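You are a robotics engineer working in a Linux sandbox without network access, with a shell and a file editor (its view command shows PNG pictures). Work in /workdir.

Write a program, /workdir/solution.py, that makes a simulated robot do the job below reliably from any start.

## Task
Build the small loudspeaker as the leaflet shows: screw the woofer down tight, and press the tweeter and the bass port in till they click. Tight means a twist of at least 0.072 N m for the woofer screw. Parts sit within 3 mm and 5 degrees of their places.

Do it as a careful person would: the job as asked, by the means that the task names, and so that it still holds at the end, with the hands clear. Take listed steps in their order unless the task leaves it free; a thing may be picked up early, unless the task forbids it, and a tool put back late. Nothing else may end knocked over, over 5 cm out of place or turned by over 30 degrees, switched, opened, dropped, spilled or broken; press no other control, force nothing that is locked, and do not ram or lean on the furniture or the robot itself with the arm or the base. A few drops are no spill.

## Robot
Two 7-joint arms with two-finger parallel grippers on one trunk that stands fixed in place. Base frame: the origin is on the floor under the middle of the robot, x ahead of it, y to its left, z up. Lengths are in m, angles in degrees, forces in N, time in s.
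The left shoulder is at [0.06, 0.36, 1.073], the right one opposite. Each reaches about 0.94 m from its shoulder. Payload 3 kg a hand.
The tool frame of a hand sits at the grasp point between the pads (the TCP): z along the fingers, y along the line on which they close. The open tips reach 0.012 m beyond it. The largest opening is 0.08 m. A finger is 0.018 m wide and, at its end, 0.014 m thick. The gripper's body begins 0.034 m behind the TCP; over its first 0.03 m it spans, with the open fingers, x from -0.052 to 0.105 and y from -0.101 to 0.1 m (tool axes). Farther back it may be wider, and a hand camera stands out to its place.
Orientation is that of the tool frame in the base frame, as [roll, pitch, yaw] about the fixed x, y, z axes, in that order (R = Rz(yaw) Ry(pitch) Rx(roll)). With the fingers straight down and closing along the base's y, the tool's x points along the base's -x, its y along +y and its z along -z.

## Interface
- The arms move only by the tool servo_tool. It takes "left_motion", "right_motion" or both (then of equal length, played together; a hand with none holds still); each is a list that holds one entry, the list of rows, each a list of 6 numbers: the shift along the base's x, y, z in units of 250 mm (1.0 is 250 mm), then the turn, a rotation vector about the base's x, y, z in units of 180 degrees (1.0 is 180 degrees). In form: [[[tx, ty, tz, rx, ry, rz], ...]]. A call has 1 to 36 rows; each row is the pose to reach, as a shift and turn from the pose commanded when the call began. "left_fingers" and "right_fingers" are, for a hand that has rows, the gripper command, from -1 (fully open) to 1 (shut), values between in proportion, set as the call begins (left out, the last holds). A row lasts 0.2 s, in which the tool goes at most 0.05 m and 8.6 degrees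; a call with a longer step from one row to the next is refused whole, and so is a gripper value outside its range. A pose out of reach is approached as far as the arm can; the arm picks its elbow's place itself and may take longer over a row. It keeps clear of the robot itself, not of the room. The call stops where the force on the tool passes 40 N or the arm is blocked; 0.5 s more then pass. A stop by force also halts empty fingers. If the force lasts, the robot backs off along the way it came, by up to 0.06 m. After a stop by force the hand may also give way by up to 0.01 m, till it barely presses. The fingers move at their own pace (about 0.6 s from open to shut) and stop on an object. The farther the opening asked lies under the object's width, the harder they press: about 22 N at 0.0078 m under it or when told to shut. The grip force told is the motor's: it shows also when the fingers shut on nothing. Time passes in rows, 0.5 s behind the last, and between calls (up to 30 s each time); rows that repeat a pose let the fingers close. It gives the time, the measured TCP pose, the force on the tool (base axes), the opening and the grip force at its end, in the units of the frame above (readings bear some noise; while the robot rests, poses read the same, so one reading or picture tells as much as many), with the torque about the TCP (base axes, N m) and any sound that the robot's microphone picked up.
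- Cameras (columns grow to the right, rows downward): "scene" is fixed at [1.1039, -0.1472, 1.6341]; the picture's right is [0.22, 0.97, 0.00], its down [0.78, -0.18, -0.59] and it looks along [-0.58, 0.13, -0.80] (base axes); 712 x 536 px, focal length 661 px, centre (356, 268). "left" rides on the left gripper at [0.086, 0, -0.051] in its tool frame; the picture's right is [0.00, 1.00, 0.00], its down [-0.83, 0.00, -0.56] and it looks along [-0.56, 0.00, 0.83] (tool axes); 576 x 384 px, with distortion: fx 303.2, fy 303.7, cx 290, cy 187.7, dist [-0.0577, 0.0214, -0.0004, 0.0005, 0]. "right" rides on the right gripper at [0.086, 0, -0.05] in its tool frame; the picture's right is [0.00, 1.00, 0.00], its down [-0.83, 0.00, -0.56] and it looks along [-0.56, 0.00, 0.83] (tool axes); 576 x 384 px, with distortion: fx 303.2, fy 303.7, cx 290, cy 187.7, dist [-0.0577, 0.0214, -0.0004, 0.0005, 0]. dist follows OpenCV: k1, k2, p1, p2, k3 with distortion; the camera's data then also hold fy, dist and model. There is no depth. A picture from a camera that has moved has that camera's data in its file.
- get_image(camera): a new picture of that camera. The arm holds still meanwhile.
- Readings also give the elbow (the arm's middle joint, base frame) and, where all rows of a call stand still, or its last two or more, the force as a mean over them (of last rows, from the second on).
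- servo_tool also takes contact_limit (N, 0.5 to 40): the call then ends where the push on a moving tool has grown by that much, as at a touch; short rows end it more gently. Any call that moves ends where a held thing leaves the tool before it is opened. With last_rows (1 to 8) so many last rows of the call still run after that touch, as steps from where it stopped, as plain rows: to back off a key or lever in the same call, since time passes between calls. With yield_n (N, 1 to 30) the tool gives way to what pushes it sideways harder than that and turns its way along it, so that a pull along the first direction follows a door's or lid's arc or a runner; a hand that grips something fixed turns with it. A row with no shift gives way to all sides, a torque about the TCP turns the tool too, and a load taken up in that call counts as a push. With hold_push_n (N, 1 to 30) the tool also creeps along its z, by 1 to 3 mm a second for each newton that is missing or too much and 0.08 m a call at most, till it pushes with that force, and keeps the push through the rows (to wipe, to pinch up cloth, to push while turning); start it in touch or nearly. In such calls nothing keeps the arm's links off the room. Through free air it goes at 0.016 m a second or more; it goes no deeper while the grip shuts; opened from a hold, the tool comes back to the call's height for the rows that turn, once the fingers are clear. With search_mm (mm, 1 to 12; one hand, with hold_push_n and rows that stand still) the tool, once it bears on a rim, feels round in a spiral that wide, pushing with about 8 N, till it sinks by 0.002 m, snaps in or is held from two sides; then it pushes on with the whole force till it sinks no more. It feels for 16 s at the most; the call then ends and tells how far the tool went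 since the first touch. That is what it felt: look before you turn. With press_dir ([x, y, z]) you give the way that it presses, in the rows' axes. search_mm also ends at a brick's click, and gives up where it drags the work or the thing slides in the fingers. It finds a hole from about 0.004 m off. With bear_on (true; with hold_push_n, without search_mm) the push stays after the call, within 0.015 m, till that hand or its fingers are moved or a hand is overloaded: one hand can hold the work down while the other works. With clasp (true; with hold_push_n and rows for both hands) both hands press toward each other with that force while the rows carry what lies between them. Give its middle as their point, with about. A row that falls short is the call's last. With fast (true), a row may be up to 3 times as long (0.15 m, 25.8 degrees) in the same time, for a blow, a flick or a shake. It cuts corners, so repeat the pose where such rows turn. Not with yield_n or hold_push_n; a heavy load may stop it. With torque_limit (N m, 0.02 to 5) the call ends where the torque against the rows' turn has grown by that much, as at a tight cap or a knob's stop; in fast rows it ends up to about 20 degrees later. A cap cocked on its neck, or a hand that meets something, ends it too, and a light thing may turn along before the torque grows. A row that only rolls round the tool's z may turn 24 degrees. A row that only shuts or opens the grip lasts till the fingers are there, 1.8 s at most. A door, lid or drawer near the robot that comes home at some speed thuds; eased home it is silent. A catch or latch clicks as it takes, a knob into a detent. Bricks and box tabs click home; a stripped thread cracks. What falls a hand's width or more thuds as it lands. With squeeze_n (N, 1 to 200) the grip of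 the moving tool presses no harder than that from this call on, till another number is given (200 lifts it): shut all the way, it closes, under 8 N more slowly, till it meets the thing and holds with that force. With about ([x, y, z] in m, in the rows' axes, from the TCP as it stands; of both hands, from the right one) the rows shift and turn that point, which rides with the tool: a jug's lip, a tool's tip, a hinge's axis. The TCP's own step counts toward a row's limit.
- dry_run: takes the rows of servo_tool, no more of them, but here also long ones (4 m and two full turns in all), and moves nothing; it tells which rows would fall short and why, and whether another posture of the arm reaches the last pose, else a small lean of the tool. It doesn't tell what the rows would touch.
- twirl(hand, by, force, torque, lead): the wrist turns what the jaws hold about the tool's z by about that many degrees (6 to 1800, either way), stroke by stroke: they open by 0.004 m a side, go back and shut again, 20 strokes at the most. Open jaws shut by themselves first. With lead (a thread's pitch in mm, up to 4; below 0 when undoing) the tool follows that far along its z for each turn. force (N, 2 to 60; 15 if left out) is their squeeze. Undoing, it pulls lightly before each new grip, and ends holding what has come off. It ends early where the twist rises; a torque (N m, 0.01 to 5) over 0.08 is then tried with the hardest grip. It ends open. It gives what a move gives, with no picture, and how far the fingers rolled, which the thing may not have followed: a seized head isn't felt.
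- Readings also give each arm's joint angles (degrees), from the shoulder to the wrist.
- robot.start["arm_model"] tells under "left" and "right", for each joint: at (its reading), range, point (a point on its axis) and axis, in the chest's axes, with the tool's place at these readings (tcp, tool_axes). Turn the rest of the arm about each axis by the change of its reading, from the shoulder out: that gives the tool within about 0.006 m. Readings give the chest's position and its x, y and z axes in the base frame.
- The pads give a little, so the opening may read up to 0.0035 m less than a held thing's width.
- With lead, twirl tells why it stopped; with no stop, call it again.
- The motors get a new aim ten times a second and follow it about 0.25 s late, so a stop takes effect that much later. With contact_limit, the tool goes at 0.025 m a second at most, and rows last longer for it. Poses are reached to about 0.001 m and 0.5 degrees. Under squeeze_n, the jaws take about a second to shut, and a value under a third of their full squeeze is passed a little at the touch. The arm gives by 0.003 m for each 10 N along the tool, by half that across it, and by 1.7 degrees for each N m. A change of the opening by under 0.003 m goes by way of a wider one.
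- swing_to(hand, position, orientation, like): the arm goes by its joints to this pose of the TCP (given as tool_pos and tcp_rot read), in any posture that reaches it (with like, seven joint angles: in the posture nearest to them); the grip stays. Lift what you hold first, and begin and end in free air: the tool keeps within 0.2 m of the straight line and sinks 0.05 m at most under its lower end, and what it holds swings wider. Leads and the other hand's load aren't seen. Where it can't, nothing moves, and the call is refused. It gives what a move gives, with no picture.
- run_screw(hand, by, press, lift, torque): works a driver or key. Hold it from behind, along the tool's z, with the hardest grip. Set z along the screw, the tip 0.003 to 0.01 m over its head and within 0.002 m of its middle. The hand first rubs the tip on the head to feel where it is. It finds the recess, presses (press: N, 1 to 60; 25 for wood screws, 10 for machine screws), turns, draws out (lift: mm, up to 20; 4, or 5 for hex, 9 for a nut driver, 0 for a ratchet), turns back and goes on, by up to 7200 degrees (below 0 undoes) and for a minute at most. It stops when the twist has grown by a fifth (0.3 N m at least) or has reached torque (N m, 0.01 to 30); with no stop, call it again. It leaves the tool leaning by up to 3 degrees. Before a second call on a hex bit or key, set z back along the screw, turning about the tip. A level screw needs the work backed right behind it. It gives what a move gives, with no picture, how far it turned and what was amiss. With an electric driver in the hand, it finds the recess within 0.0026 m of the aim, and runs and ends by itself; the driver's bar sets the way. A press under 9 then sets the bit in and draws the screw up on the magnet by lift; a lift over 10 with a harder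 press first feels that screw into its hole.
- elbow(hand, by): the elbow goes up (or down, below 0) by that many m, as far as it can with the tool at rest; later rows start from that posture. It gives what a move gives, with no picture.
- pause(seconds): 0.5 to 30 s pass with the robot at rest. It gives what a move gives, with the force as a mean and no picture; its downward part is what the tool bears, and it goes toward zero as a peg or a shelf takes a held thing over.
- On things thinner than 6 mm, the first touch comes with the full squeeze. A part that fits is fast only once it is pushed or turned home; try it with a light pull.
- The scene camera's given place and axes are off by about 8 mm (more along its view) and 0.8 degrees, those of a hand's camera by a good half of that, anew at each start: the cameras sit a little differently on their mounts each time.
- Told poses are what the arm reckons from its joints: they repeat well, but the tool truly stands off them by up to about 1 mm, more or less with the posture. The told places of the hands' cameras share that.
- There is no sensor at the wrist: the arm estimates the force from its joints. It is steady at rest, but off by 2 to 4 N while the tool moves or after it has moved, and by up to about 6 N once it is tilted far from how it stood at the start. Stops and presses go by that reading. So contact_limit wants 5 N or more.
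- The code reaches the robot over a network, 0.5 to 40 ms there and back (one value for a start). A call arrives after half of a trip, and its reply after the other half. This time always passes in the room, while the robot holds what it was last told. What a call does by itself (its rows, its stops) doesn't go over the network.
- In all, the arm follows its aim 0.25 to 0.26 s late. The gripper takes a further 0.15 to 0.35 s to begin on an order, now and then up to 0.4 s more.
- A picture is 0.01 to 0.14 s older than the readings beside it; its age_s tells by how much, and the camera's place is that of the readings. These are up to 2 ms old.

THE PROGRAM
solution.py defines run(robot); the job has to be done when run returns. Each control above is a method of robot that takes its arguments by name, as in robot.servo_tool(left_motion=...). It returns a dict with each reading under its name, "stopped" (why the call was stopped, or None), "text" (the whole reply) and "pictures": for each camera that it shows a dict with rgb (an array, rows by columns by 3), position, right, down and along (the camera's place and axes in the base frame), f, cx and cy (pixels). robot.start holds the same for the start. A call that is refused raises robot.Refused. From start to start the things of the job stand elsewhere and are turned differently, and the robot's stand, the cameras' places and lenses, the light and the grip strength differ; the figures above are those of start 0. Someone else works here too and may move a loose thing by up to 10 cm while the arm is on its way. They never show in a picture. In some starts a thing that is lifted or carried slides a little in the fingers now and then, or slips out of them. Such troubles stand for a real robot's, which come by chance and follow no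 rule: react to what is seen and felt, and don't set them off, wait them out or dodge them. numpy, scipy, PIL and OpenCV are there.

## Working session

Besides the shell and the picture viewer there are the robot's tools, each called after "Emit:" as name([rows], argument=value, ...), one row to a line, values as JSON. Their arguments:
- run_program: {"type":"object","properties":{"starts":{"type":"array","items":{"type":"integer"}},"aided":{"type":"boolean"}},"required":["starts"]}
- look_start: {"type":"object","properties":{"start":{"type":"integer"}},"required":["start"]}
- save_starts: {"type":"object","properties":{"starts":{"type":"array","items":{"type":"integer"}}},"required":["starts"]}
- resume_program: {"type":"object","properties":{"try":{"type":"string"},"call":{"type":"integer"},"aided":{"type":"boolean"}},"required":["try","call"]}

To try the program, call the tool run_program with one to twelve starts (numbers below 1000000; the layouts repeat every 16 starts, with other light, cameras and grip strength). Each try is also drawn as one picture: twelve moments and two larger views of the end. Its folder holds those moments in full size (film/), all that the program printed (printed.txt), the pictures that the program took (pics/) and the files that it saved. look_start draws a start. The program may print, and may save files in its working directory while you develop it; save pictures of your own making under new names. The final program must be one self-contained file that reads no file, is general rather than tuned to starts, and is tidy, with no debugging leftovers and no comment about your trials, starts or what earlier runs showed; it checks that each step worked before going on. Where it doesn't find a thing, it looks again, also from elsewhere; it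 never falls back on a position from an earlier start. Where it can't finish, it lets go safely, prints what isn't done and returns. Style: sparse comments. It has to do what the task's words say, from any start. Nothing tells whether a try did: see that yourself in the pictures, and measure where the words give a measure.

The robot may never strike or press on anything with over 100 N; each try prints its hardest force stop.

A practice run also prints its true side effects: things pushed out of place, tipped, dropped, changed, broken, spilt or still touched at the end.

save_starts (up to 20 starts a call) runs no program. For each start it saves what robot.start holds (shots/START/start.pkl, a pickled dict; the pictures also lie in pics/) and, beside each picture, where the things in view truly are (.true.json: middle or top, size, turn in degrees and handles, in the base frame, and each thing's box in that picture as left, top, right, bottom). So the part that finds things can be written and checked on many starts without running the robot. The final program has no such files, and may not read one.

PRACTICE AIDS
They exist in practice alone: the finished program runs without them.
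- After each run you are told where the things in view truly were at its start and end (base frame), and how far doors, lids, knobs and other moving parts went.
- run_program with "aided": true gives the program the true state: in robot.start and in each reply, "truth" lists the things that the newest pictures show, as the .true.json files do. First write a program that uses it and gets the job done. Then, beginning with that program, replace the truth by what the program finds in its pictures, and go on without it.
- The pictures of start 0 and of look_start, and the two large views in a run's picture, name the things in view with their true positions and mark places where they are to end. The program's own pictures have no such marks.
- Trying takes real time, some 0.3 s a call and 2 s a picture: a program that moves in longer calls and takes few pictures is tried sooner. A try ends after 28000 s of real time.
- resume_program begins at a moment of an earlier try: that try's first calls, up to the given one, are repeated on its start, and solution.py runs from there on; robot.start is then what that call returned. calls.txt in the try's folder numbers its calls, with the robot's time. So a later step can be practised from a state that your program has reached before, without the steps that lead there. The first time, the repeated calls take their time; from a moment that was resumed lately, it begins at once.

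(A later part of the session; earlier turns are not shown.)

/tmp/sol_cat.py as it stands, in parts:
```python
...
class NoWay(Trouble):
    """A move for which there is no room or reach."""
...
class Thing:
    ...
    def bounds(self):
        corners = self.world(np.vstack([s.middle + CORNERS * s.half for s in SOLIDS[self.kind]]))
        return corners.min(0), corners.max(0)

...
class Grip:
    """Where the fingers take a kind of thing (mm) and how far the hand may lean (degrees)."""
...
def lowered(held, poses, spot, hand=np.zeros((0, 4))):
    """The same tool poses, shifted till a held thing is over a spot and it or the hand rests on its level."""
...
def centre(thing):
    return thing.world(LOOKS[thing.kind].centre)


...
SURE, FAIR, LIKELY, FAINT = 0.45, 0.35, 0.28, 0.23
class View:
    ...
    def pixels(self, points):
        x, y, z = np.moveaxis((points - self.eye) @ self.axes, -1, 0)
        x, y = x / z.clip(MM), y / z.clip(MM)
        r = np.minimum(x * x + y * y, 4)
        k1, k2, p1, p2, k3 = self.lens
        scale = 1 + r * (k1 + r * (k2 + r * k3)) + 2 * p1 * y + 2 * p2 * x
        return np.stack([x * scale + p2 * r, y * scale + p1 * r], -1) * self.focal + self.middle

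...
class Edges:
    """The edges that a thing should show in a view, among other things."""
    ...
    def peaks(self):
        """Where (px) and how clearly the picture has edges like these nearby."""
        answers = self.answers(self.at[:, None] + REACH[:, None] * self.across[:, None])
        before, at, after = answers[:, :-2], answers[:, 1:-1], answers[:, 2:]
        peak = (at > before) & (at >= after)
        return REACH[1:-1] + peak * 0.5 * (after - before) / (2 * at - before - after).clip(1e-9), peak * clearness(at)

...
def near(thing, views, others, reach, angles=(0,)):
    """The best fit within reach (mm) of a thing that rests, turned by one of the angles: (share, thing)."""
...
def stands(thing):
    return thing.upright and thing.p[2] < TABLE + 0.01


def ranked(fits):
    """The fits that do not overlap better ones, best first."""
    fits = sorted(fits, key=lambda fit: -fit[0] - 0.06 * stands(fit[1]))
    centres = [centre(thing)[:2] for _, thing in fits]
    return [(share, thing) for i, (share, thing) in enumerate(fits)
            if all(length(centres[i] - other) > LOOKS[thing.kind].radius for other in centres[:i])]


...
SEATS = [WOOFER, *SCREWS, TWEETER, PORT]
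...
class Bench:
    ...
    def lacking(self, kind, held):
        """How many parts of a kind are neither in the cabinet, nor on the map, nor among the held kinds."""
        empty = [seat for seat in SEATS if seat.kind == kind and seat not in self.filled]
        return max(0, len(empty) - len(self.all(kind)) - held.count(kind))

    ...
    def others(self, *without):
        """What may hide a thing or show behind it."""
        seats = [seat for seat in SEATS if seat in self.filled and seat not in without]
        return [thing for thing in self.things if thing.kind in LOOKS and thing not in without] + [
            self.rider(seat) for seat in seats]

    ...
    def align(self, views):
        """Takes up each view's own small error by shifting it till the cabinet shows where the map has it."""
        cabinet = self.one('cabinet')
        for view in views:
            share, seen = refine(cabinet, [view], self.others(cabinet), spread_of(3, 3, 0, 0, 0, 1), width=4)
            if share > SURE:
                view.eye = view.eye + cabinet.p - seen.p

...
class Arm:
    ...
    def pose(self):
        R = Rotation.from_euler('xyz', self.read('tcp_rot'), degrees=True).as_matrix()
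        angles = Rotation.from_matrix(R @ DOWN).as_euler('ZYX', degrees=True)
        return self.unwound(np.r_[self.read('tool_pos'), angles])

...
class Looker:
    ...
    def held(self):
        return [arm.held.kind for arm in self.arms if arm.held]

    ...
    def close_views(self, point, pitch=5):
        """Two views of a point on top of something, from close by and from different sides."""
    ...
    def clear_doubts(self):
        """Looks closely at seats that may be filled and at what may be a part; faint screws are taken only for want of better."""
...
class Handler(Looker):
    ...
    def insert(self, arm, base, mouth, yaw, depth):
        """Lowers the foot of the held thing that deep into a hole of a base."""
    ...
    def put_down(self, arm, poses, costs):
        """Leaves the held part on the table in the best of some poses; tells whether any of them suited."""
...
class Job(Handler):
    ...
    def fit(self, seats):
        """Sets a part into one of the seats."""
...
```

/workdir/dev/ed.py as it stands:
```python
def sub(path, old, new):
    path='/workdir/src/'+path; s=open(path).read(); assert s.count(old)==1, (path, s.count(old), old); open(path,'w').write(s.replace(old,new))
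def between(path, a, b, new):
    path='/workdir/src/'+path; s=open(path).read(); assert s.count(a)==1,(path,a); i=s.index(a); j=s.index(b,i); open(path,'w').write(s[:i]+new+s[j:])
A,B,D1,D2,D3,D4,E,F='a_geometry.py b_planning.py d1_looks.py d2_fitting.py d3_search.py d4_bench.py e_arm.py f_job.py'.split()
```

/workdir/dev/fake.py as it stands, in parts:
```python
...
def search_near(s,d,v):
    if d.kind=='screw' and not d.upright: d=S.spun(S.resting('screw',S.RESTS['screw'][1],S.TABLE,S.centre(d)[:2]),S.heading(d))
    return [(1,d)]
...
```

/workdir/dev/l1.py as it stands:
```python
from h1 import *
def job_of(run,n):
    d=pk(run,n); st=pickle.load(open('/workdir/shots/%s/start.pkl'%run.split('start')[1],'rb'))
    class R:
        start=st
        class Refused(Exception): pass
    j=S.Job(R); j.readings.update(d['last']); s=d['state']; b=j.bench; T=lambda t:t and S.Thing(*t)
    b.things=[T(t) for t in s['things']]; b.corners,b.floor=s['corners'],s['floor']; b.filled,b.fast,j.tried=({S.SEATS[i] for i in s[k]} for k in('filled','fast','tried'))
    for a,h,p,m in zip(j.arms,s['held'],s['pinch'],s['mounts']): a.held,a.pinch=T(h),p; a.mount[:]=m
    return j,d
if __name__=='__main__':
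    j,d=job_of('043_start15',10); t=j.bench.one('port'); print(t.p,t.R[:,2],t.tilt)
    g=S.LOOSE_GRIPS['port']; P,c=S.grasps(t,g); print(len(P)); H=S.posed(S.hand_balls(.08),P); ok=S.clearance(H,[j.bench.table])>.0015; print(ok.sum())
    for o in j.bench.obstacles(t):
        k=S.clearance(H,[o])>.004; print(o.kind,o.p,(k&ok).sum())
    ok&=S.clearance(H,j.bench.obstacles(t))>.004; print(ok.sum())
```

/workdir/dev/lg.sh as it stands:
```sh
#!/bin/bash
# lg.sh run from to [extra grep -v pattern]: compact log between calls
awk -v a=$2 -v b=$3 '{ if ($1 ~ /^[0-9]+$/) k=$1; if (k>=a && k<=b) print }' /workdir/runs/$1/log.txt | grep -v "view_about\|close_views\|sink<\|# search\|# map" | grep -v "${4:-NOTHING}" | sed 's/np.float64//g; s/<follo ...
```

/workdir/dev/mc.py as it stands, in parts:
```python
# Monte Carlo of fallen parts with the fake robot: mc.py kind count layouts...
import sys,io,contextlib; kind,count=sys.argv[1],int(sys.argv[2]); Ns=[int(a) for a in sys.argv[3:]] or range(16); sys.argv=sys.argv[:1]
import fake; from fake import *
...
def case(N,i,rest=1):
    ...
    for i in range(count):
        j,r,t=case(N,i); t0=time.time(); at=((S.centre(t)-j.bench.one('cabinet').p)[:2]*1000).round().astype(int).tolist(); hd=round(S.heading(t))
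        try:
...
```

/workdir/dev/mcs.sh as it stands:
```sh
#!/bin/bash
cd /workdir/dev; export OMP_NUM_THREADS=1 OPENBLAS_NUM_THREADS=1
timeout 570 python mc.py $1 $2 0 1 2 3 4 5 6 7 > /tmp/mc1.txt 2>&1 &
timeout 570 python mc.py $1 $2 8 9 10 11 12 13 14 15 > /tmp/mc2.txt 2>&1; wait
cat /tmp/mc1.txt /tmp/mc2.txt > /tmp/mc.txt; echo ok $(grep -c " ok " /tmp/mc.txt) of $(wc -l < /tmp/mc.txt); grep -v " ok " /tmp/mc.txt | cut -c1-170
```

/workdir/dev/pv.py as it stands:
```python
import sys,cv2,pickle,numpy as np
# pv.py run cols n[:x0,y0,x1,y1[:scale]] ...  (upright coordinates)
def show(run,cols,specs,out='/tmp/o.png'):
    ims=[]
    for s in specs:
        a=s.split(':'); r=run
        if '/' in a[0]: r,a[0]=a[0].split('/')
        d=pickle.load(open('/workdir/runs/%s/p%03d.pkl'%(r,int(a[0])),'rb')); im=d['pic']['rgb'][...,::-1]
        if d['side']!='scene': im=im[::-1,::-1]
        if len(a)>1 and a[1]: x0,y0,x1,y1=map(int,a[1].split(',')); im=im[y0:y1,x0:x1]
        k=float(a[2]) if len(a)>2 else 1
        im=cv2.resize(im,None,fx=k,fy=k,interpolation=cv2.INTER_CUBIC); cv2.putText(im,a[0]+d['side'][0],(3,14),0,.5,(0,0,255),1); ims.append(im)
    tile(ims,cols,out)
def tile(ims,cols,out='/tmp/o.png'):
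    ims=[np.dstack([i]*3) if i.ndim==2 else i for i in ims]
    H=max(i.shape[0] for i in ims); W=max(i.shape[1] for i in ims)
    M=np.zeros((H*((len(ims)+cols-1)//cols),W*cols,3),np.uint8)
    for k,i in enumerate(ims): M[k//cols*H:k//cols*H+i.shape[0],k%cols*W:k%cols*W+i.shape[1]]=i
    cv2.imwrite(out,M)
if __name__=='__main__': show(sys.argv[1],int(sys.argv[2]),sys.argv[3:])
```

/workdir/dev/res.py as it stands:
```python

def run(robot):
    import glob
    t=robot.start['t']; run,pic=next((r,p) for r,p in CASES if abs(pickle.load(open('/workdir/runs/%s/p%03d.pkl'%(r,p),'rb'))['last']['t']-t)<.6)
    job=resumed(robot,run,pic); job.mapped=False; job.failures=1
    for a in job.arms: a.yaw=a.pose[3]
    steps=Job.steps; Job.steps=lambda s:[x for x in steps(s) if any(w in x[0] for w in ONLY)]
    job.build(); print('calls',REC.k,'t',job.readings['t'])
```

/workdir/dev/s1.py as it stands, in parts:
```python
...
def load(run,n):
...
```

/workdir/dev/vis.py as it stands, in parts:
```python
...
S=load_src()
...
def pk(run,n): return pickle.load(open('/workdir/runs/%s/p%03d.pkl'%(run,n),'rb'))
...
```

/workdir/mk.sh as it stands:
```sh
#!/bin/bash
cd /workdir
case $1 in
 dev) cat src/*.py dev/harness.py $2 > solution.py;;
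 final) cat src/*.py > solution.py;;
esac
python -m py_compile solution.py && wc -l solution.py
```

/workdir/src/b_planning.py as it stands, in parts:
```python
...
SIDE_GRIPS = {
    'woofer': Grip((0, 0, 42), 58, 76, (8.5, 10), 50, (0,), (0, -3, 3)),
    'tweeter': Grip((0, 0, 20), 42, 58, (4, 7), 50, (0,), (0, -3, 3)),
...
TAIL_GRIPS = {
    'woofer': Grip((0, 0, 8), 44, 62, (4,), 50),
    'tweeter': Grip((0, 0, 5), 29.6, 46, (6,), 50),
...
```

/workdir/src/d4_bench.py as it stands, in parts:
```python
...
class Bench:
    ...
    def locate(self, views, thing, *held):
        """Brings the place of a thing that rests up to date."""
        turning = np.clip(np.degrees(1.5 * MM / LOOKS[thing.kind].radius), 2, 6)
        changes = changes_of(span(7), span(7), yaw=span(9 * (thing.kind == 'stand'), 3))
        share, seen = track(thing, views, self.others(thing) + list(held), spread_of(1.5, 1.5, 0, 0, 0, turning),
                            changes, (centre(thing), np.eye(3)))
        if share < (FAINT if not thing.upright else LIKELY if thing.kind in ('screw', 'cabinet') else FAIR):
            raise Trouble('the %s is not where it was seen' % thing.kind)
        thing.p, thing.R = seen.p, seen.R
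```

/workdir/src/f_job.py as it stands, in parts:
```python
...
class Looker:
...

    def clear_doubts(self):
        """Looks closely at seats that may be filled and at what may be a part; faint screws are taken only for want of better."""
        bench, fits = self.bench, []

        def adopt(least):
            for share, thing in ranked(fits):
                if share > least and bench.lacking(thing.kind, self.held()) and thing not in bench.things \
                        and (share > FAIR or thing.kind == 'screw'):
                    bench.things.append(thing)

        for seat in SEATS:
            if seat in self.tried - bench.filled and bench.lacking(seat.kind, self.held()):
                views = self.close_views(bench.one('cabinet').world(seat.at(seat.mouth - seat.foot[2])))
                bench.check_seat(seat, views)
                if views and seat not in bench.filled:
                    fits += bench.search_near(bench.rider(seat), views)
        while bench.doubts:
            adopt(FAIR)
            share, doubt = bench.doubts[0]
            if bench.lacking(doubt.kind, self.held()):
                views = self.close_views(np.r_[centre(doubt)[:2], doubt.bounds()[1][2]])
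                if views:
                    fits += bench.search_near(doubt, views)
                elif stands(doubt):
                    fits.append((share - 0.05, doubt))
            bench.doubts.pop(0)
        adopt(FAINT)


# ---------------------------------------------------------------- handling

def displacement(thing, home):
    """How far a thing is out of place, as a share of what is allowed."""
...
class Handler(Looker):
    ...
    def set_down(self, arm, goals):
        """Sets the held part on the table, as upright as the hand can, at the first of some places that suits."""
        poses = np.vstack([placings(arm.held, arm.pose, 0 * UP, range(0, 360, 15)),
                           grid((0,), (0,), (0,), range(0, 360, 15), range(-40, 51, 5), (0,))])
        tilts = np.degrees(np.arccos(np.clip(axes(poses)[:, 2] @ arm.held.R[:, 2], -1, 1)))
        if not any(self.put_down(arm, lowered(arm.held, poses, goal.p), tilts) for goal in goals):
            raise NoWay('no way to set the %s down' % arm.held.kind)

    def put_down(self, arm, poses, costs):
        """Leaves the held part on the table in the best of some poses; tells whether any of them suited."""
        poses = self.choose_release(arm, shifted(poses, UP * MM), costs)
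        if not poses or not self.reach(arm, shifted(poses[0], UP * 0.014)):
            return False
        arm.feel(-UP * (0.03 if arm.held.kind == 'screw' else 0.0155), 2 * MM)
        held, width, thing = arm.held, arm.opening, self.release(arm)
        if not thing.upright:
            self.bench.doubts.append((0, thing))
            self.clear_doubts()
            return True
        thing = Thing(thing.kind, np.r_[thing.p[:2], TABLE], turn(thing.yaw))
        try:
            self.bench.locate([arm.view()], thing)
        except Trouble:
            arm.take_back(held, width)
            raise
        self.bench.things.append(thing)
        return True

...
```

```bash
cd /workdir/dev && cat show.py | head -20; cat > pv2.py <<'EOF'
# pv2.py run kind x y pics... : edges of a standing part in close views
from s1 import *
from pv import tile
import cv2
run,kind=sys.argv[1:3]; x,y=float(sys.argv[3]),float(sys.argv[4]); ims=[]
for n in map(int,sys.argv[5:]):
    j,arm,v,T=load(run,n); d=pk(run,n); j.bench.align([v]); O=[o for o in j.bench.others() if o.kind!=kind]
    s,t=S.near(S.Thing(kind,np.array([x,y,S.TABLE])),[v],O,4); e=S.Edges(v,t,O); o,st=e.peaks(); m=(st*np.exp(-.5*o**2)).max(1)
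    c=v.pixels(S.centre(t)); r=90; k=2.5
    im=cv2.getRectSubPix(d['pic']['rgb'][...,::-1].copy(),(2*r,2*r),tuple(map(float,c))); im=cv2.resize(np.uint8(255*(im/255.)**.6),None,fx=k,fy=k,interpolation=cv2.INTER_CUBIC)
    for u,xx in zip(e.at,m): cv2.circle(im,tuple(int(q) for q in (u-c+r)*k),1,(0,255,0) if xx>.4 else (0,0,255),-1)
    ims.append(np.ascontiguousarray(im[::-1,::-1])); print(n,round(s,2),t.p,len(e))
tile(ims,3)
EOF
python pv2.py 058_start13 port .416 .057 108 109 135
```

```text
from vis import *
# usage: show.py run n1 n2 ... : crop round the held thing / a kind
def mkview(d):
    st=d['state']; i=['right','left'].index(d['side'])
    return view(d,{d['side']:st['mounts'][i]}),i
def held_of(d,i):
    h=d['state']['held'][i]
    if not h: return None
    p,R,w=tool(d); return S.Thing(*h).carried(p,R)
def true_screw(d,near):
    c=[x for x in d['last']['truth'] if x['name']=='woofer screw']
    return min(c,key=lambda x:np.linalg.norm(np.array(x['centre'])-near)) if c else None
if __name__=='__main__':
    run=sys.argv[1]; ims=[]
    for n in map(int,sys.argv[2:]):
        d=pk(run,n); v,i=mkview(d); h=held_of(d,i); p,R,w=tool(d)
        c=v.pixels((h.world([0,0,.01]) if h else p+R[:,2]*.035)[None])[0].astype(int)
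        im=d['pic']['rgb'][max(c[1]-45,0):c[1]+45,c[0]-45:c[0]+45][::-1,::-1,::-1]
        im=cv2.resize(np.uint8(255*(im/255.)**.7),None,fx=4,fy=4,interpolation=cv2.INTER_CUBIC)
        cv2.putText(im,str(n),(5,20),0,.6,(0,255,255),1); ims.append(cv2.resize(im,(300,300)))
108 0.74 [0.42 0.06 0.73] 34
109 0.29 [0.42 0.06 0.73] 92Traceback (most recent call last):
  File "/workdir/dev/pv2.py", line 8, in <module>
    s,t=S.near(S.Thing(kind,np.array([x,y,S.TABLE])),[v],O,4); e=S.Edges(v,t,O); o,st=e.peaks(); m=(st*np.exp(-.5*o**2)).max(1)
                                                                                      ~~~~~~~^^
  File "/tmp/sol_cat.py", line 647, in peaks
    answers = self.answers(self.at[:, None] + REACH[:, None] * self.across[:, None])
  File "/tmp/sol_cat.py", line 638, in answers
    slopes = sample(self.view.slopes, pixels) / sample(self.view.level, self.at[:, None]).clip(10)[..., None]
             ~~~~~~^^^^^^^^^^^^^^^^^^^^^^^^^^
  File "/tmp/sol_cat.py", line 604, in sample
    return cv2.remap(image, pixels.astype(np.float32), None, cv2.INTER_LINEAR)
           ~~~~~~~~~^^^^^^^^^^^^^^^^^^^^^^^^^^^^^^^^^^^^^^^^^^^^^^^^^^^^^^^^^^
cv2.error: OpenCV(4.12.0) /io/opencv/modules/imgproc/src/imgwarp.cpp:1703: error: (-215:Assertion failed) !_map1.empty() in function 'remap'
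```

View /tmp/o.png

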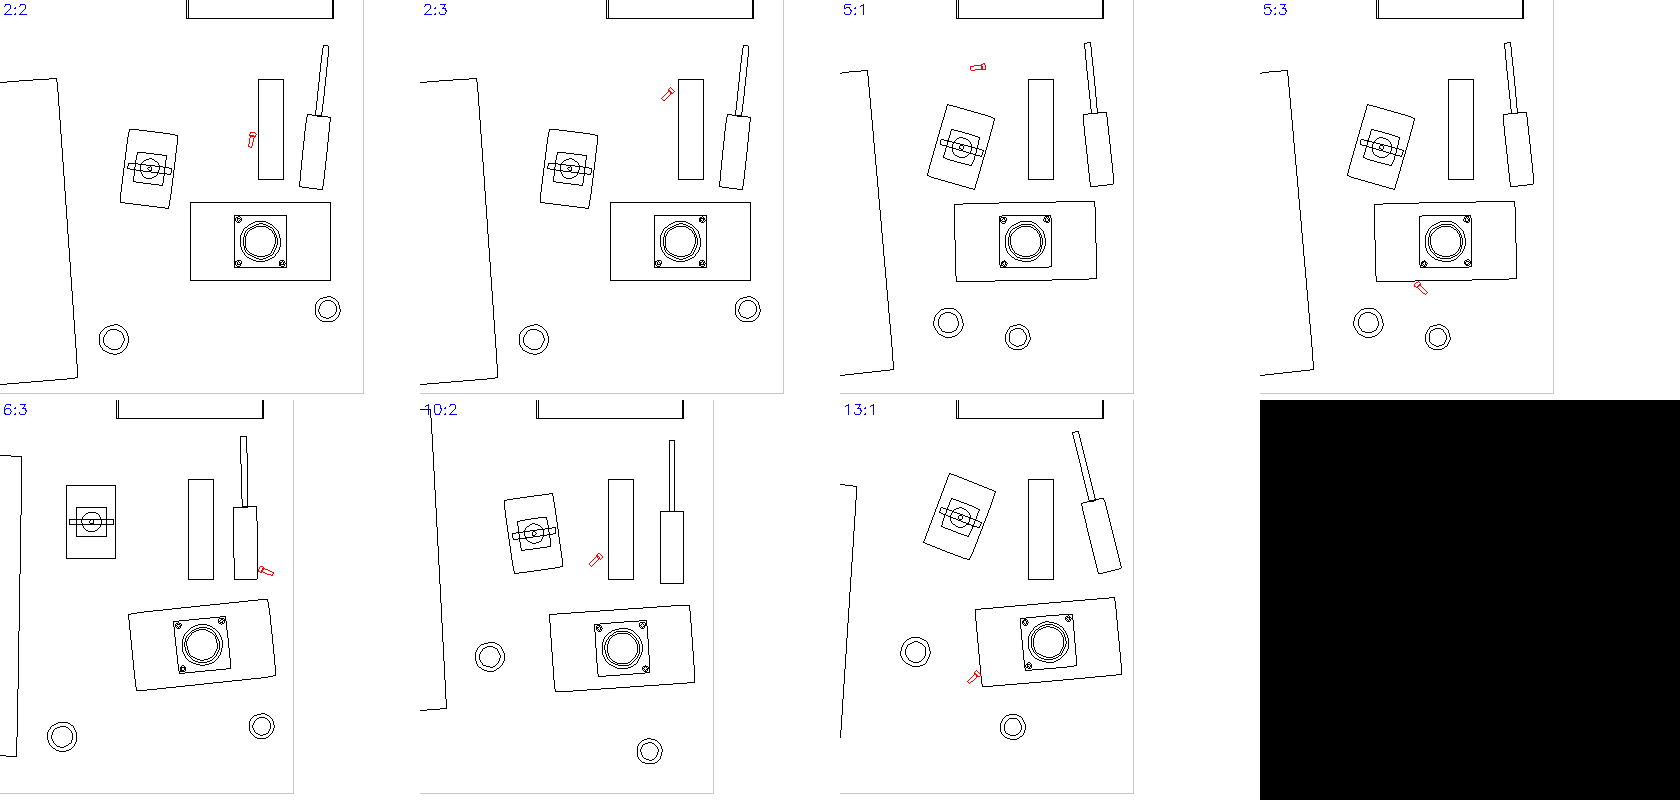

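```bash
cd /workdir/dev && python pv2.py 058_start13 port .416 .057 108 109
```

```text
108 0.74 [0.42 0.06 0.73] 34
109 0.29 [0.42 0.06 0.73] 92
```

View /tmp/o.png

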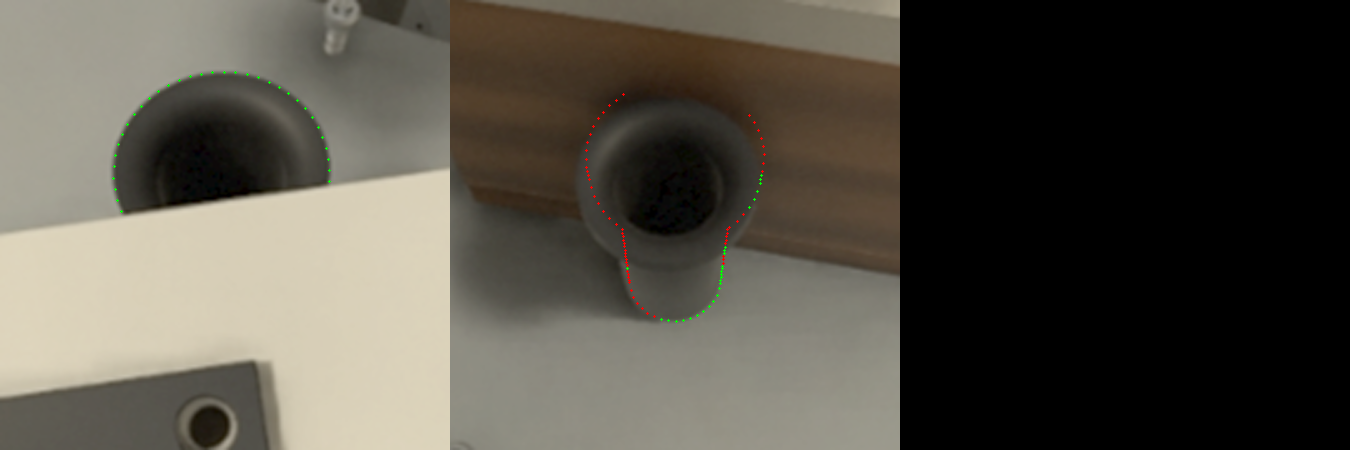

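```bash
cd /workdir/dev && cat > e_tmp.py <<'EOF'
from ed import *
sub(B,"'woofer': Grip((0, 0, 8), 44, 62, (4,), 50),","'woofer': Grip((0, 0, 4), 44, 62, (3, 6), 50),")
between(F,"    def clear_doubts(self):","        for seat in SEATS:\n            if seat in self.tried",'''    def clear_doubts(self):
        """Looks closely at seats that may be filled and at what may be a part; weak fits count for want of better."""
        bench, fits = self.bench, []

        def adopt(least, least_for_screws):
            for share, thing in ranked(fits):
                if share > (least_for_screws if thing.kind == 'screw' else least) \\
                        and bench.lacking(thing.kind, self.held()) and thing not in bench.things:
                    bench.things.append(thing)

''')
between(F,"            adopt(FAIR)\n","\n\n# ---------------------------------------------------------------- handling",'''            adopt(FAIR, FAIR)
            share, doubt = bench.doubts[0]
            if bench.lacking(doubt.kind, self.held()):
                views = self.close_views(np.r_[centre(doubt)[:2], doubt.bounds()[1][2]])
                fits += bench.search_near(doubt, views) if views else []
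                if stands(doubt) and (not views or doubt.kind != 'screw'):
                    fits.append((min(share - 0.05, FAIR), doubt))
            bench.doubts.pop(0)
        adopt(LIKELY, FAINT)
''')
sub(D4,"LIKELY if thing.kind in ('screw', 'cabinet') else FAIR","LIKELY if thing.kind in ('screw', 'cabinet', 'port') else FAIR")
EOF
python e_tmp.py && sed -i 's/j,r,t=case(N,i); t0/j,r,t=case(N,i,int(os.environ.get("REST",1))); t0/; s/^import sys,io,contextlib;/import os,sys,io,contextlib;/' mc.py && grep -n "def put_down\|put_down\|clear_doubts\|doubts" fake.py | head; REST=2 ./mcs.sh woofer 1; cat /tmp/mc.txt | cut -c1-200
```

```text
ok 0 of 16
0 0 [-121, -4] -131 FAIL no way to place the woofer ['way_to_place'] r:woof[199,50] 2s 
1 0 [-124, 42] -170 FAIL no way to place the woofer ['way_to_place'] r:woof[130,50] 2s 
2 0 [-114, 53] -167 FAIL no way to place the woofer ['way_to_place'] r:woof[133,50] 2s 
3 0 [-7, 163] 101 FAIL no way to place the woofer ['way_to_place'] l:woof[71,35] 2s 
4 0 [-115, 9] -40 FAIL no way to place the woofer ['way_to_place'] r:woof[140,50] 2s {'move': ('right', [0.37, 0.01, 0.79, -30.0, -20.0, -0.0])}
5 0 [-155, -84] 20 FAIL no way to place the woofer ['way_to_place'] r:woof[180,50] 2s 
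6 0 [-184, -15] 112 FAIL no way to place the woofer ['way_to_place'] r:woof[92,50] 2s {'move': ('right', [0.4, 0.09, 0.8, -15.0, -30.0, -0.0])}
7 0 [-114, 1] -83 FAIL no way to place the woofer ['way_to_place'] r:woof[147,50] 2s 
8 0 [-99, 20] 88 FAIL no way to place the woofer ['way_to_place'] r:woof[148,50] 2s 
9 0 [-162, -31] 87 FAIL no way to place the woofer ['way_to_place'] r:woof[107,50] 2s {'move': ('right', [0.38, 0.03, 0.8, -30.0, -25.0, -0.0])}
10 0 [-148, 107] -174 FAIL no way to place the woofer ['way_to_place'] l:woof[86,50] 2s 
11 0 [-126, -17] -12 FAIL no way to place the woofer ['way_to_place'] r:woof[138,50] 2s 
12 0 [-115, -36] 115 FAIL no way to place the woofer ['way_to_place'] r:woof[145,50] 2s 
13 0 [-111, 188] 119 FAIL no way to place the woofer ['way_to_place'] l:woof[29,50] 2s 
14 0 [-115, -26] 18 FAIL no way to place the woofer ['way_to_place'] r:woof[148,50] 2s {'move': ('right', [0.4, -0.08, 0.81, -45.0, -15.0, 0.0]), 'feel': ('right', [0.4, 
15 0 [-120, -9] 87 FAIL no way to place the woofer ['way_to_place'] r:woof[137,50] 2s 
0 0 [-121, -4] -131 FAIL no way to place the woofer ['way_to_place'] r:woof[199,50] 2s 
1 0 [-124, 42] -170 FAIL no way to place the woofer ['way_to_place'] r:woof[130,50] 2s 
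2 0 [-114, 53] -167 FAIL no way to place the woofer ['way_to_place'] r:woof[133,50] 2s 
3 0 [-7, 163] 101 FAIL no way to place the woofer ['way_to_place'] l:woof[71,35] 2s 
4 0 [-115, 9] -40 FAIL no way to place the woofer ['way_to_place'] r:woof[140,50] 2s {'move': ('right', [0.37, 0.01, 0.79, -30.0, -20.0, -0.0])}
5 0 [-155, -84] 20 FAIL no way to place the woofer ['way_to_place'] r:woof[180,50] 2s 
6 0 [-184, -15] 112 FAIL no way to place the woofer ['way_to_place'] r:woof[92,50] 2s {'move': ('right', [0.4, 0.09, 0.8, -15.0, -30.0, -0.0])}
7 0 [-114, 1] -83 FAIL no way to place the woofer ['way_to_place'] r:woof[147,50] 2s 
8 0 [-99, 20] 88 FAIL no way to place the woofer ['way_to_place'] r:woof[148,50] 2s 
9 0 [-162, -31] 87 FAIL no way to place the woofer ['way_to_place'] r:woof[107,50] 2s {'move': ('right', [0.38, 0.03, 0.8, -30.0, -25.0, -0.0])}
10 0 [-148, 107] -174 FAIL no way to place the woofer ['way_to_place'] l:woof[86,50] 2s 
11 0 [-126, -17] -12 FAIL no way to place the woofer ['way_to_place'] r:woof[138,50] 2s 
12 0 [-115, -36] 115 FAIL no way to place the woofer ['way_to_place'] r:woof[145,50] 2s 
13 0 [-111, 188] 119 FAIL no way to place the woofer ['way_to_place'] l:woof[29,50] 2s 
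14 0 [-115, -26] 18 FAIL no way to place the woofer ['way_to_place'] r:woof[148,50] 2s {'move': ('right', [0.4, -0.08, 0.81, -45.0, -15.0, 0.0]), 'feel': ('right', [0.4, -0.08, 0.81, -45.0, -15.0, 0.0
15 0 [-120, -9] 87 FAIL no way to place the woofer ['way_to_place'] r:woof[137,50] 2s 
```

```bash
cd /workdir/dev && cat > /tmp/t1.py <<'EOF'
import sys; sys.argv=['mc.py',sys.argv[1],'1']; sys.path.insert(0,'/workdir/dev')
from mc import *
rel=S.Handler.release
def release(self,arm):
    print('   release tilt %.0f'%arm.load.tilt,arm.pose.round(2)); return rel(self,arm)
S.Handler.release=release
for N in range(0,16,2):
    j,r,t=case(N,0,2)
    try: j.fit([s for s in S.SEATS if s.kind==kind and s not in j.bench.filled])
    except S.Trouble as e: print(N,e,r.log)
EOF
python /tmp/t1.py woofer; python /tmp/t1.py port;python /tmp/t1.py tweeter
```

```text
   release tilt 115 [  0.39  -0.     0.79 -30.   -15.     0.  ]
0 no way to place the woofer ['r:woof[199,50]']
   release tilt 90 [ 4.1e-01  1.4e-01  7.8e-01  2.4e+02 -4.0e+01  0.0e+00]
2 no way to place the woofer ['r:woof[133,50]']
   release tilt 110 [ 3.7e-01  1.0e-02  7.8e-01 -3.0e+01 -2.0e+01 -0.0e+00]
4 no way to place the woofer ['r:woof[140,50]']
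   release tilt 100 [  0.4    0.09   0.78 -15.   -30.     0.  ]
6 no way to place the woofer ['r:woof[92,50]']
   release tilt 110 [  0.57   0.18   0.79 -15.   -20.     0.  ]
8 no way to place the woofer ['r:woof[148,50]']
   release tilt 115 [   0.44    0.25    0.79 -195.    -15.      0.  ]
10 no way to place the woofer ['l:woof[86,50]']
   release tilt 90 [  0.44   0.17   0.78 165.   -40.     0.  ]
12 no way to place the woofer ['r:woof[145,50]']
   release tilt 115 [  0.4   -0.08   0.79 -45.   -15.     0.  ]
14 no way to place the woofer ['r:woof[148,50]']
   release tilt 95 [ 3.80e-01  1.00e-01  7.50e-01  2.55e+02 -3.50e+01  0.00e+00]
0 no way to place the port ['r:port[139,50]']
   release tilt 90 [  0.36   0.15   0.76 -15.   -40.     0.  ]
2 no way to place the port ['r:port[-73,50]']
   release tilt 115 [ 4.0e-01  8.0e-02  7.7e-01 -1.5e+02 -1.5e+01  0.0e+00]
4 no way to place the port ['l:port[-134,50]']
   release tilt 90 [  0.36   0.23   0.76   0.   -40.     0.  ]
6 no way to place the port ['r:port[-78,50]']
   release tilt 90 [  0.37   0.07   0.76 -30.   -40.    -0.  ]
8 no way to place the port ['r:port[-88,50]']
   release tilt 105 [  0.36   0.08   0.76 -15.   -25.     0.  ]
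10 no way to place the port ['r:port[116,50]']
   release tilt 115 [ 4.00e-01  1.30e-01  7.70e-01 -1.65e+02 -1.50e+01  0.00e+00]
12 no way to place the port ['l:port[-178,50]']
   release tilt 125 [ 4.1e-01  8.0e-02  7.8e-01 -2.4e+02 -2.0e+01  0.0e+00]
14 no way to place the port ['l:port[68,35]']
   release tilt 115 [ 3.9e-01 -3.0e-02  7.6e-01 -4.5e+01 -1.5e+01  0.0e+00]
0 no way to place the tweeter ['r:twee[149,50]']
   release tilt 115 [ 4.00e-01  1.40e-01  7.60e-01 -1.65e+02 -1.50e+01  0.00e+00]
2 no way to place the tweeter ['l:twee[-173,50]']
   release tilt 105 [ 3.9e-01 -9.0e-02  7.6e-01  1.5e+02 -2.5e+01  0.0e+00]
4 no way to place the tweeter ['r:twee[126,50]']
   release tilt 135 [0.4  0.24 0.76 0.   5.   0.  ]
6 no way to place the tweeter ['l:twee[52,50]']
   release tilt 105 [  0.38   0.06   0.76 -30.   -25.     0.  ]
8 no way to place the tweeter ['r:twee[128,50]']
   release tilt 130 [ 4.00e-01  2.20e-01  7.60e-01 -2.55e+02 -2.00e+01  0.00e+00]
10 no way to place the tweeter ['l:twee[66,30]']
   release tilt 110 [  0.39   0.06   0.76 -30.   -20.    -0.  ]
12 no way to place the tweeter ['r:twee[135,50]']
   release tilt 115 [ 4.2e-01  1.2e-01  7.6e-01 -1.8e+02 -1.5e+01  0.0e+00]
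14 no way to place the tweeter ['l:twee[-142,50]']
```

```bash
cd /workdir/dev && cat > e_tmp.py <<'EOF'
from ed import *
between(F,"        if not any(self.put_down(arm, lowered(arm.held, poses, goal.p), tilts) for goal in goals):","    def put_down(",'''        for most, goal in itertools.product((12, 101, 181), goals):
            if self.put_down(arm, lowered(arm.held, poses[tilts < most], goal.p), tilts[tilts < most]):
                return
        raise NoWay('no way to set the %s down' % arm.held.kind)

''')
EOF
python e_tmp.py; time python /tmp/t1.py woofer; python /tmp/t1.py port;python /tmp/t1.py tweeter; grep -n "pic " ../runs/058_start10/log.txt | sed -n '24,27p'; head -5 ../runs/058_start10/printed.txt | cut -c1-150
```

```text
   release tilt 115 [  0.39  -0.     0.79 -30.   -15.     0.  ]
0 no way to place the woofer ['r:woof[199,50]']
   release tilt 90 [ 4.1e-01  1.4e-01  7.8e-01  2.4e+02 -4.0e+01  0.0e+00]
2 no way to place the woofer ['r:woof[133,50]']
   release tilt 95 [  0.67   0.16   0.77  15.   -35.    -0.  ]
4 no way to place the woofer ['r:woof[140,50]']
   release tilt 100 [  0.4    0.09   0.78 -15.   -30.     0.  ]
6 no way to place the woofer ['r:woof[92,50]']
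   release tilt 95 [  0.59   0.16   0.79 -30.   -35.    -0.  ]
8 no way to place the woofer ['r:woof[148,50]']
   release tilt 95 [  0.4    0.11   0.78  45.   -35.     0.  ]
10 no way to place the woofer ['l:woof[86,50]']
   release tilt 90 [  0.44   0.17   0.78 165.   -40.     0.  ]
12 no way to place the woofer ['r:woof[145,50]']
   release tilt 115 [  0.4   -0.08   0.79 -45.   -15.     0.  ]
14 no way to place the woofer ['r:woof[148,50]']
   release tilt 95 [ 3.80e-01  1.00e-01  7.50e-01  2.55e+02 -3.50e+01  0.00e+00]
0 no way to place the port ['r:port[139,50]']
   release tilt 90 [  0.36   0.15   0.76 -15.   -40.     0.  ]
2 no way to place the port ['r:port[-73,50]']
   release tilt 95 [ 3.90e-01 -1.10e-01  7.50e-01 -2.55e+02 -3.50e+01 -0.00e+00]
4 no way to place the port ['l:port[-134,50]']
   release tilt 90 [  0.36   0.23   0.76   0.   -40.     0.  ]
6 no way to place the port ['r:port[-78,50]']
   release tilt 90 [  0.37   0.07   0.76 -30.   -40.    -0.  ]
8 no way to place the port ['r:port[-88,50]']
   release tilt 95 [  0.36   0.22   0.75   0.   -35.    -0.  ]
10 no way to place the port ['r:port[116,50]']
   release tilt 115 [ 4.00e-01  1.30e-01  7.70e-01 -1.65e+02 -1.50e+01  0.00e+00]
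12 no way to place the port ['l:port[-178,50]']
   release tilt 125 [ 4.1e-01  8.0e-02  7.8e-01 -2.4e+02 -2.0e+01  0.0e+00]
14 no way to place the port ['l:port[68,35]']
   release tilt 95 [  0.39   0.19   0.76 -15.   -35.     0.  ]
0 no way to place the tweeter ['r:twee[149,50]']
   release tilt 115 [ 4.00e-01  1.40e-01  7.60e-01 -1.65e+02 -1.50e+01  0.00e+00]
2 no way to place the tweeter ['l:twee[-173,50]']
   release tilt 100 [ 4.00e-01 -1.10e-01  7.60e-01  1.65e+02 -3.00e+01  0.00e+00]
4 no way to place the tweeter ['r:twee[126,50]']
   release tilt 135 [0.4  0.24 0.76 0.   5.   0.  ]
6 no way to place the tweeter ['l:twee[52,50]']
   release tilt 100 [  0.41   0.13   0.76 -15.   -30.     0.  ]
8 no way to place the tweeter ['r:twee[128,50]']
   release tilt 130 [ 4.00e-01  2.20e-01  7.60e-01 -2.55e+02 -2.00e+01  0.00e+00]
10 no way to place the tweeter ['l:twee[66,30]']
   release tilt 95 [  0.41   0.17   0.76 120.   -35.     0.  ]
12 no way to place the tweeter ['r:twee[135,50]']
   release tilt 115 [ 4.2e-01  1.2e-01  7.6e-01 -1.8e+02 -1.5e+01  0.0e+00]
14 no way to place the tweeter ['l:twee[-142,50]']
67:59 pic 24 right view_about<survey<look_round
72:64 pic 25 left view_about<survey<look_round
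74:66 pic 26 left view_about<survey<look_round
76:68 pic 27 left view_about<survey<look_round
  call 49 fingers<spoilt<fetch<fit ['heard: thud']
Setback: Trouble('FUMBLED') call 49 pic 19 ['fit', 'fetch', 'spoilt']
Setback: NoWay('no way to place the woofer') call 120 pic 42 ['fit', 'way_to_place']
Setback: NoWay('no way to place the woofer') call 188 pic 63 ['fit', 'way_to_place']
Setback: NoWay('no way to place the woofer') call 278 pic 90 ['fit', 'way_to_place']
real	0m23.597s
user	0m22.369s
sys	0m0.264s
```

```bash
cd /workdir && grep -n " pic 20 " runs/058_start10/log.txt; grep " pic 127 " runs/058_start13/log.txt; sed -n 50,54p runs/058_start10/calls.txt; (cat dev/res.py; echo "CASES=[('058_start10',20),('058_start13',127)]; ONLY=['woofer']; STOP_AFTER=4") > /tmp/t.py; ./mk.sh dev /tmp/t.py
```

```text
59:51 pic 20 right view_about<survey<look_round
418 pic 127 right view_about<survey<look_round
50 112.8 s servo_tool
51 112.9 s get_image
52 114.3 s servo_tool
53 114.3 s get_image
54 117.3 s servo_tool
2175 solution.py
```

Emit:
resume_program(try="058_start10", call=51, aided=true)

```text
start 10: the program ran to its end; ended at 722 s after 259 calls; force stops 0; side effects: none; picture: runs/059_start10/film.png
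truly, at the start (base frame, m): loudspeaker cabinet middle [0.545, 0.071, 0.78], turned 4.0 degrees; woofer middle [0.412, 0.164, 0.753], turned 135.0 degrees; woofer screw middle [0.445, 0.031, 0.74], turned 0.0 degrees; woofer screw middle [0.629, 0.052, 0.74], turned 24.0 degrees; woofer screw middle [0.63, 0.207, 0.74], turned 63.0 degrees; woofer screw middle [0.711, 0.105, 0.74], turned -45.0 degrees; tweeter middle [0.533, 0.26, 0.742], turned -153.0 degrees; bass port middle [0.398, 0.032, 0.762], turned 40.0 degrees; loudspeaker leaflet middle [0.668, 0.433, 0.863], turned 3.0 degrees; electric cross screwdriver middle [0.709, 0.197, 0.889], turned 8.0 degrees; way bar (green end pushed in: it drives in; red: o middle [0.71, 0.193, 0.838], slid to 0.005 (shut -0.005, open 0.005); electric cross screwdriver shaft middle [0.709, 0.198, 0.785], turned to -0.0 degrees (shut 0.0, open 360.0); yellow screwdriver block middle [0.709, 0.198, 0.765], turned 8.0 degrees
truly, at the end (base frame, m): loudspeaker cabinet middle [0.546, 0.071, 0.78], turned 4.0 degrees; woofer middle [0.42, 0.242, 0.759], turned 82.0 degrees; woofer screw middle [0.485, 0.002, 0.733], turned 25.0 degrees; woofer screw middle [0.629, 0.052, 0.74], turned 24.0 degrees; woofer screw middle [0.63, 0.207, 0.74], turned 63.0 degrees; woofer screw middle [0.711, 0.105, 0.74], turned -45.0 degrees; tweeter middle [0.533, 0.26, 0.742], turned -153.0 degrees; bass port middle [0.184, 0.012, 0.061], turned 82.0 degrees
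truly, parts that move: way bar (green end pushed in: it drives in; red: o slides from -5 (shut) to 5 (open) mm: 5 at the start, 5 to 5 on the way, 5 at the end; electric cross screwdriver shaft turns from 0 (shut) to 360 (open) degrees: -0 at the start, -0 to -0 on the way, -0 at the end
Setback: NoWay('no way to place the woofer') call 54 pic 17 ['fit', 'way_to_place']
Setback: Trouble('the fingers missed the woofer') call 102 pic 33 ['fit', 'fetch', 'take', 'grasp']
Setback: Trouble('the fingers missed the woofer') call 174 pic 55 ['fit', 'fetch', 'take', 'grasp']
Setback: Trouble('the fingers missed the woofer') call 256 pic 81 ['fit', 'fetch', 'take', 'grasp']
Not done: set the woofer in.
calls 258 t 721.6
```

```bash
cd /workdir && W=190 dev/lg.sh 059_start10 36 104 "follow_route<park" | tail -42; cd dev; python pv.py 059_start10 3 15 16 17 32 33
```

```text
36 pic 14 right grasp<take
   # locate 0.63 woofer err [-0.2  0.1  0.5] yaw 0.2 tilt 180.0/180
37 r feel<grasp<take [0.4408,0.0671,0.78] [179.9,-50.1,-26.1] w0.0617 q[42,39,18,116,-81,62,-32] 
38 r feel<grasp<take [0.4401,0.0668,0.7748] [179.9,-50.1,-26.1] w0.0617 q[43,40,18,115,-82,62,-32] 
39 r fingers<grasp<take [0.44,0.067,0.7747] [179.8,-50.1,-26.0] w0.0439 q[43,40,18,115,-82,62,-32] 
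40 r fingers<grasp<take [0.44,0.067,0.7747] [179.8,-50.1,-26.0] w0.0439 q[43,40,18,115,-82,62,-32] 
41 pic 15 right take
   # gripped 0.65 woofer err [ 0.7 -0.2  0.6] yaw 0.0 tilt 179.6/180 hand [154.   50.1   0.2]
   # way_to_place raised NoWay('no way to place the woofer') last share 0.65
42 r move<reach<put_down<set_down<empty_hands<fit [0.4403,0.0668,0.8951] [179.9,-50.1,-26.0] w0.0439 q[40,24,22,121,-72,63,-43] 
43 r move<reach<put_down<set_down<empty_hands<fit [0.4018,0.2228,0.8948] [-180.0,31.0,-163.8] w0.0439 q[69,29,-9,111,-46,24,86] 
44 r move<reach<put_down<set_down<empty_hands<fit [0.3958,0.2411,0.7905] [179.9,39.7,-180.0] w0.0439 q[79,46,-16,100,-54,32,116] 
45 r feel<put_down<set_down<empty_hands<fit [0.3958,0.2412,0.7757] [179.9,39.7,179.9] w0.0439 q[80,48,-16,99,-54,31,117] 
46 r fingers<release<put_down<set_down<empty_hands<fit [0.3958,0.2413,0.7757] [179.8,39.7,179.5] w0.0548 q[80,48,-16,99,-54,31,117] 
47 r rise<release<put_down<set_down<empty_hands<fit [0.3958,0.2412,0.8048] [179.8,39.7,179.6] w0.0548 q[79,44,-16,100,-54,32,115] 
   # SETBACK NoWay('no way to place the woofer') 
96 l move<reach<approach<grasp<take [0.4414,0.2363,0.8054] [-180.0,-15.3,172.1] w0.076 q[9,14,8,145,1,36,8] 
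97 pic 33 left grasp<take
   # locate 0.76 woofer err [-1.   0.2  0.5] yaw -0.1 tilt 66.0/66
98 l feel<grasp<take [0.4426,0.2367,0.7803] [-179.9,-15.3,172.2] w0.076 q[9,19,8,144,0,32,9] 
99 l feel<grasp<take [0.4423,0.2372,0.7741] [-179.9,-15.3,172.2] w0.076 q[9,20,7,144,0,31,9] 
100 l fingers<grasp<take [0.4425,0.2371,0.7743] [180.0,-15.3,172.2] w0.0733 q[9,20,7,144,0,31,9] 
101 l fingers<grasp<take [0.4425,0.2371,0.7743] [180.0,-15.3,172.2] w0.0733 q[9,20,7,144,0,31,9] 
102 l fingers<grasp<take [0.4425,0.2371,0.7743] [180.0,-15.3,172.2] w0.0762 q[9,20,7,144,0,31,9] 
   # SETBACK Trouble('the fingers missed the woofer') 
```

View /tmp/o.png

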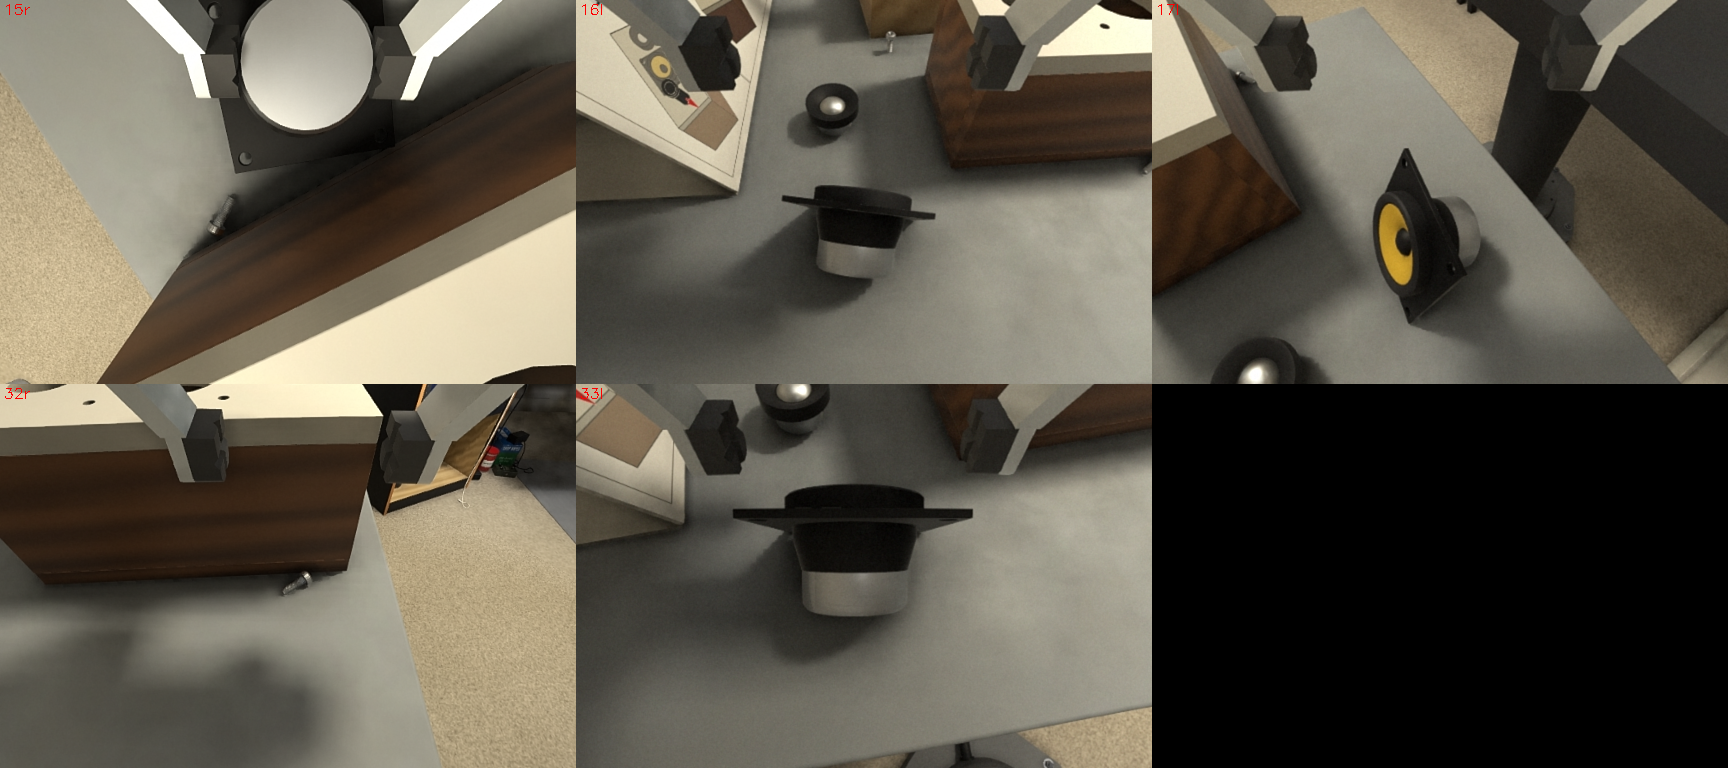

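```bash
cd /workdir/dev && cat > e_tmp.py <<'EOF'
from ed import *
sub(B,"'woofer': Grip((0, 0, 42), 58, 76, (8.5, 10), 50, (0,), (0, -3, 3)),","'woofer': Grip((0, 0, 35.5), 74, 80, (2, 5), 50, (0,)),")
EOF
python e_tmp.py; ./mcs.sh woofer 2; grep -c . /tmp/mc.txt; cut -c1-120 /tmp/mc.txt | head -12; cd ..; grep " pic 18 " runs/059_start10/log.txt; (cat dev/res.py; echo "CASES=[('059_start10',18)]; ONLY=['woofer']; STOP_AFTER=4") > /tmp/t.py; ./mk.sh dev /tmp/t.py; sed -n '105,110p' runs/059_start10/calls.txt; python -c "
import pickle; print(pickle.load(open('runs/059_start10/p018.pkl','rb'))['last']['t'])"
```

```text
ok 26 of 32
5 0 [-135, -77] 20 FAIL no way to place the woofer ['way_to_place'] l:woof~[-160,25] r:woof[20,15] 4s {'move': ('right', [0.42, 0.01, 0.8, -30.0, -30.0, 0.0])}
5 1 [-173, -63] -3 FAIL no way to place the woofer ['way_to_place'] r:woof~[177,30] r:woof[-3,20] 4s {'move': ('right', [0.41, 0.01, 0.88, -45.0, -35.0, -0.0])}
11 1 [-103, -41] -29 FAIL no way to place the woofer ['way_to_place'] r:woof~[151,50] r:woof~[1,-15] l:woof[-29,25] 8s 
12 1 [-117, 8] -17 FAIL no way to place the woofer ['way_to_place'] r:woof~[-17,-10] l:woof[-17,10] 7s {'move': ('left', [0.41, 0.18, 0.81, 75.0, -15.0, 0.0]), 'retreat':
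14 1 [-104, -68] 56 FAIL no way to place the woofer ['way_to_place'] l:woof~[-124,30] r:woof[26,10] 5s 
15 1 [-137, -14] -10 FAIL no way to place the woofer ['way_to_place'] r:woof~[20,5] r:woof[20,5] 6s {'move': ('right', [0.41, 0.16, 0.79, -15.0, -40.0, -0.0])}
32
0 0 [-135, -20] -131 ok l:woof[-131,50] 1s 
0 1 [-148, 31] 112 ok l:woof~[-158,20] r:woof[112,45] 4s 
1 0 [-145, 38] -170 ok r:woof~[10,10] l:woof[-170,50] 3s 
1 1 [-184, 64] -139 ok l:woof[-139,15] 1s 
2 0 [-108, 12] -153 ok l:woof[-153,15] 1s 
2 1 [-108, 9] 153 ok r:woof[153,50] 1s 
3 0 [-11, 184] 101 ok r:woof[101,15] 1s 
3 1 [-22, 160] 129 ok r:woof[129,20] 1s 
4 0 [-140, -22] -73 ok r:woof~[17,5] l:woof[-43,15] 4s 
4 1 [-130, -16] -83 ok r:woof~[7,5] l:woof[-113,40] 3s 
5 0 [-135, -77] 20 FAIL no way to place the woofer ['way_to_place'] l:woof~[-160,25] r:woof[20,15] 4s {'move': ('right',
5 1 [-173, -63] -3 FAIL no way to place the woofer ['way_to_place'] r:woof~[177,30] r:woof[-3,20] 4s {'move': ('right', 
58 pic 18 right view_about<survey<look_round
2175 solution.py
105 243.6 s servo_tool
106 243.7 s get_image
107 249.8 s servo_tool
108 250.9 s swing_to
109 253.8 s servo_tool
110 253.9 s get_image
253.8
```

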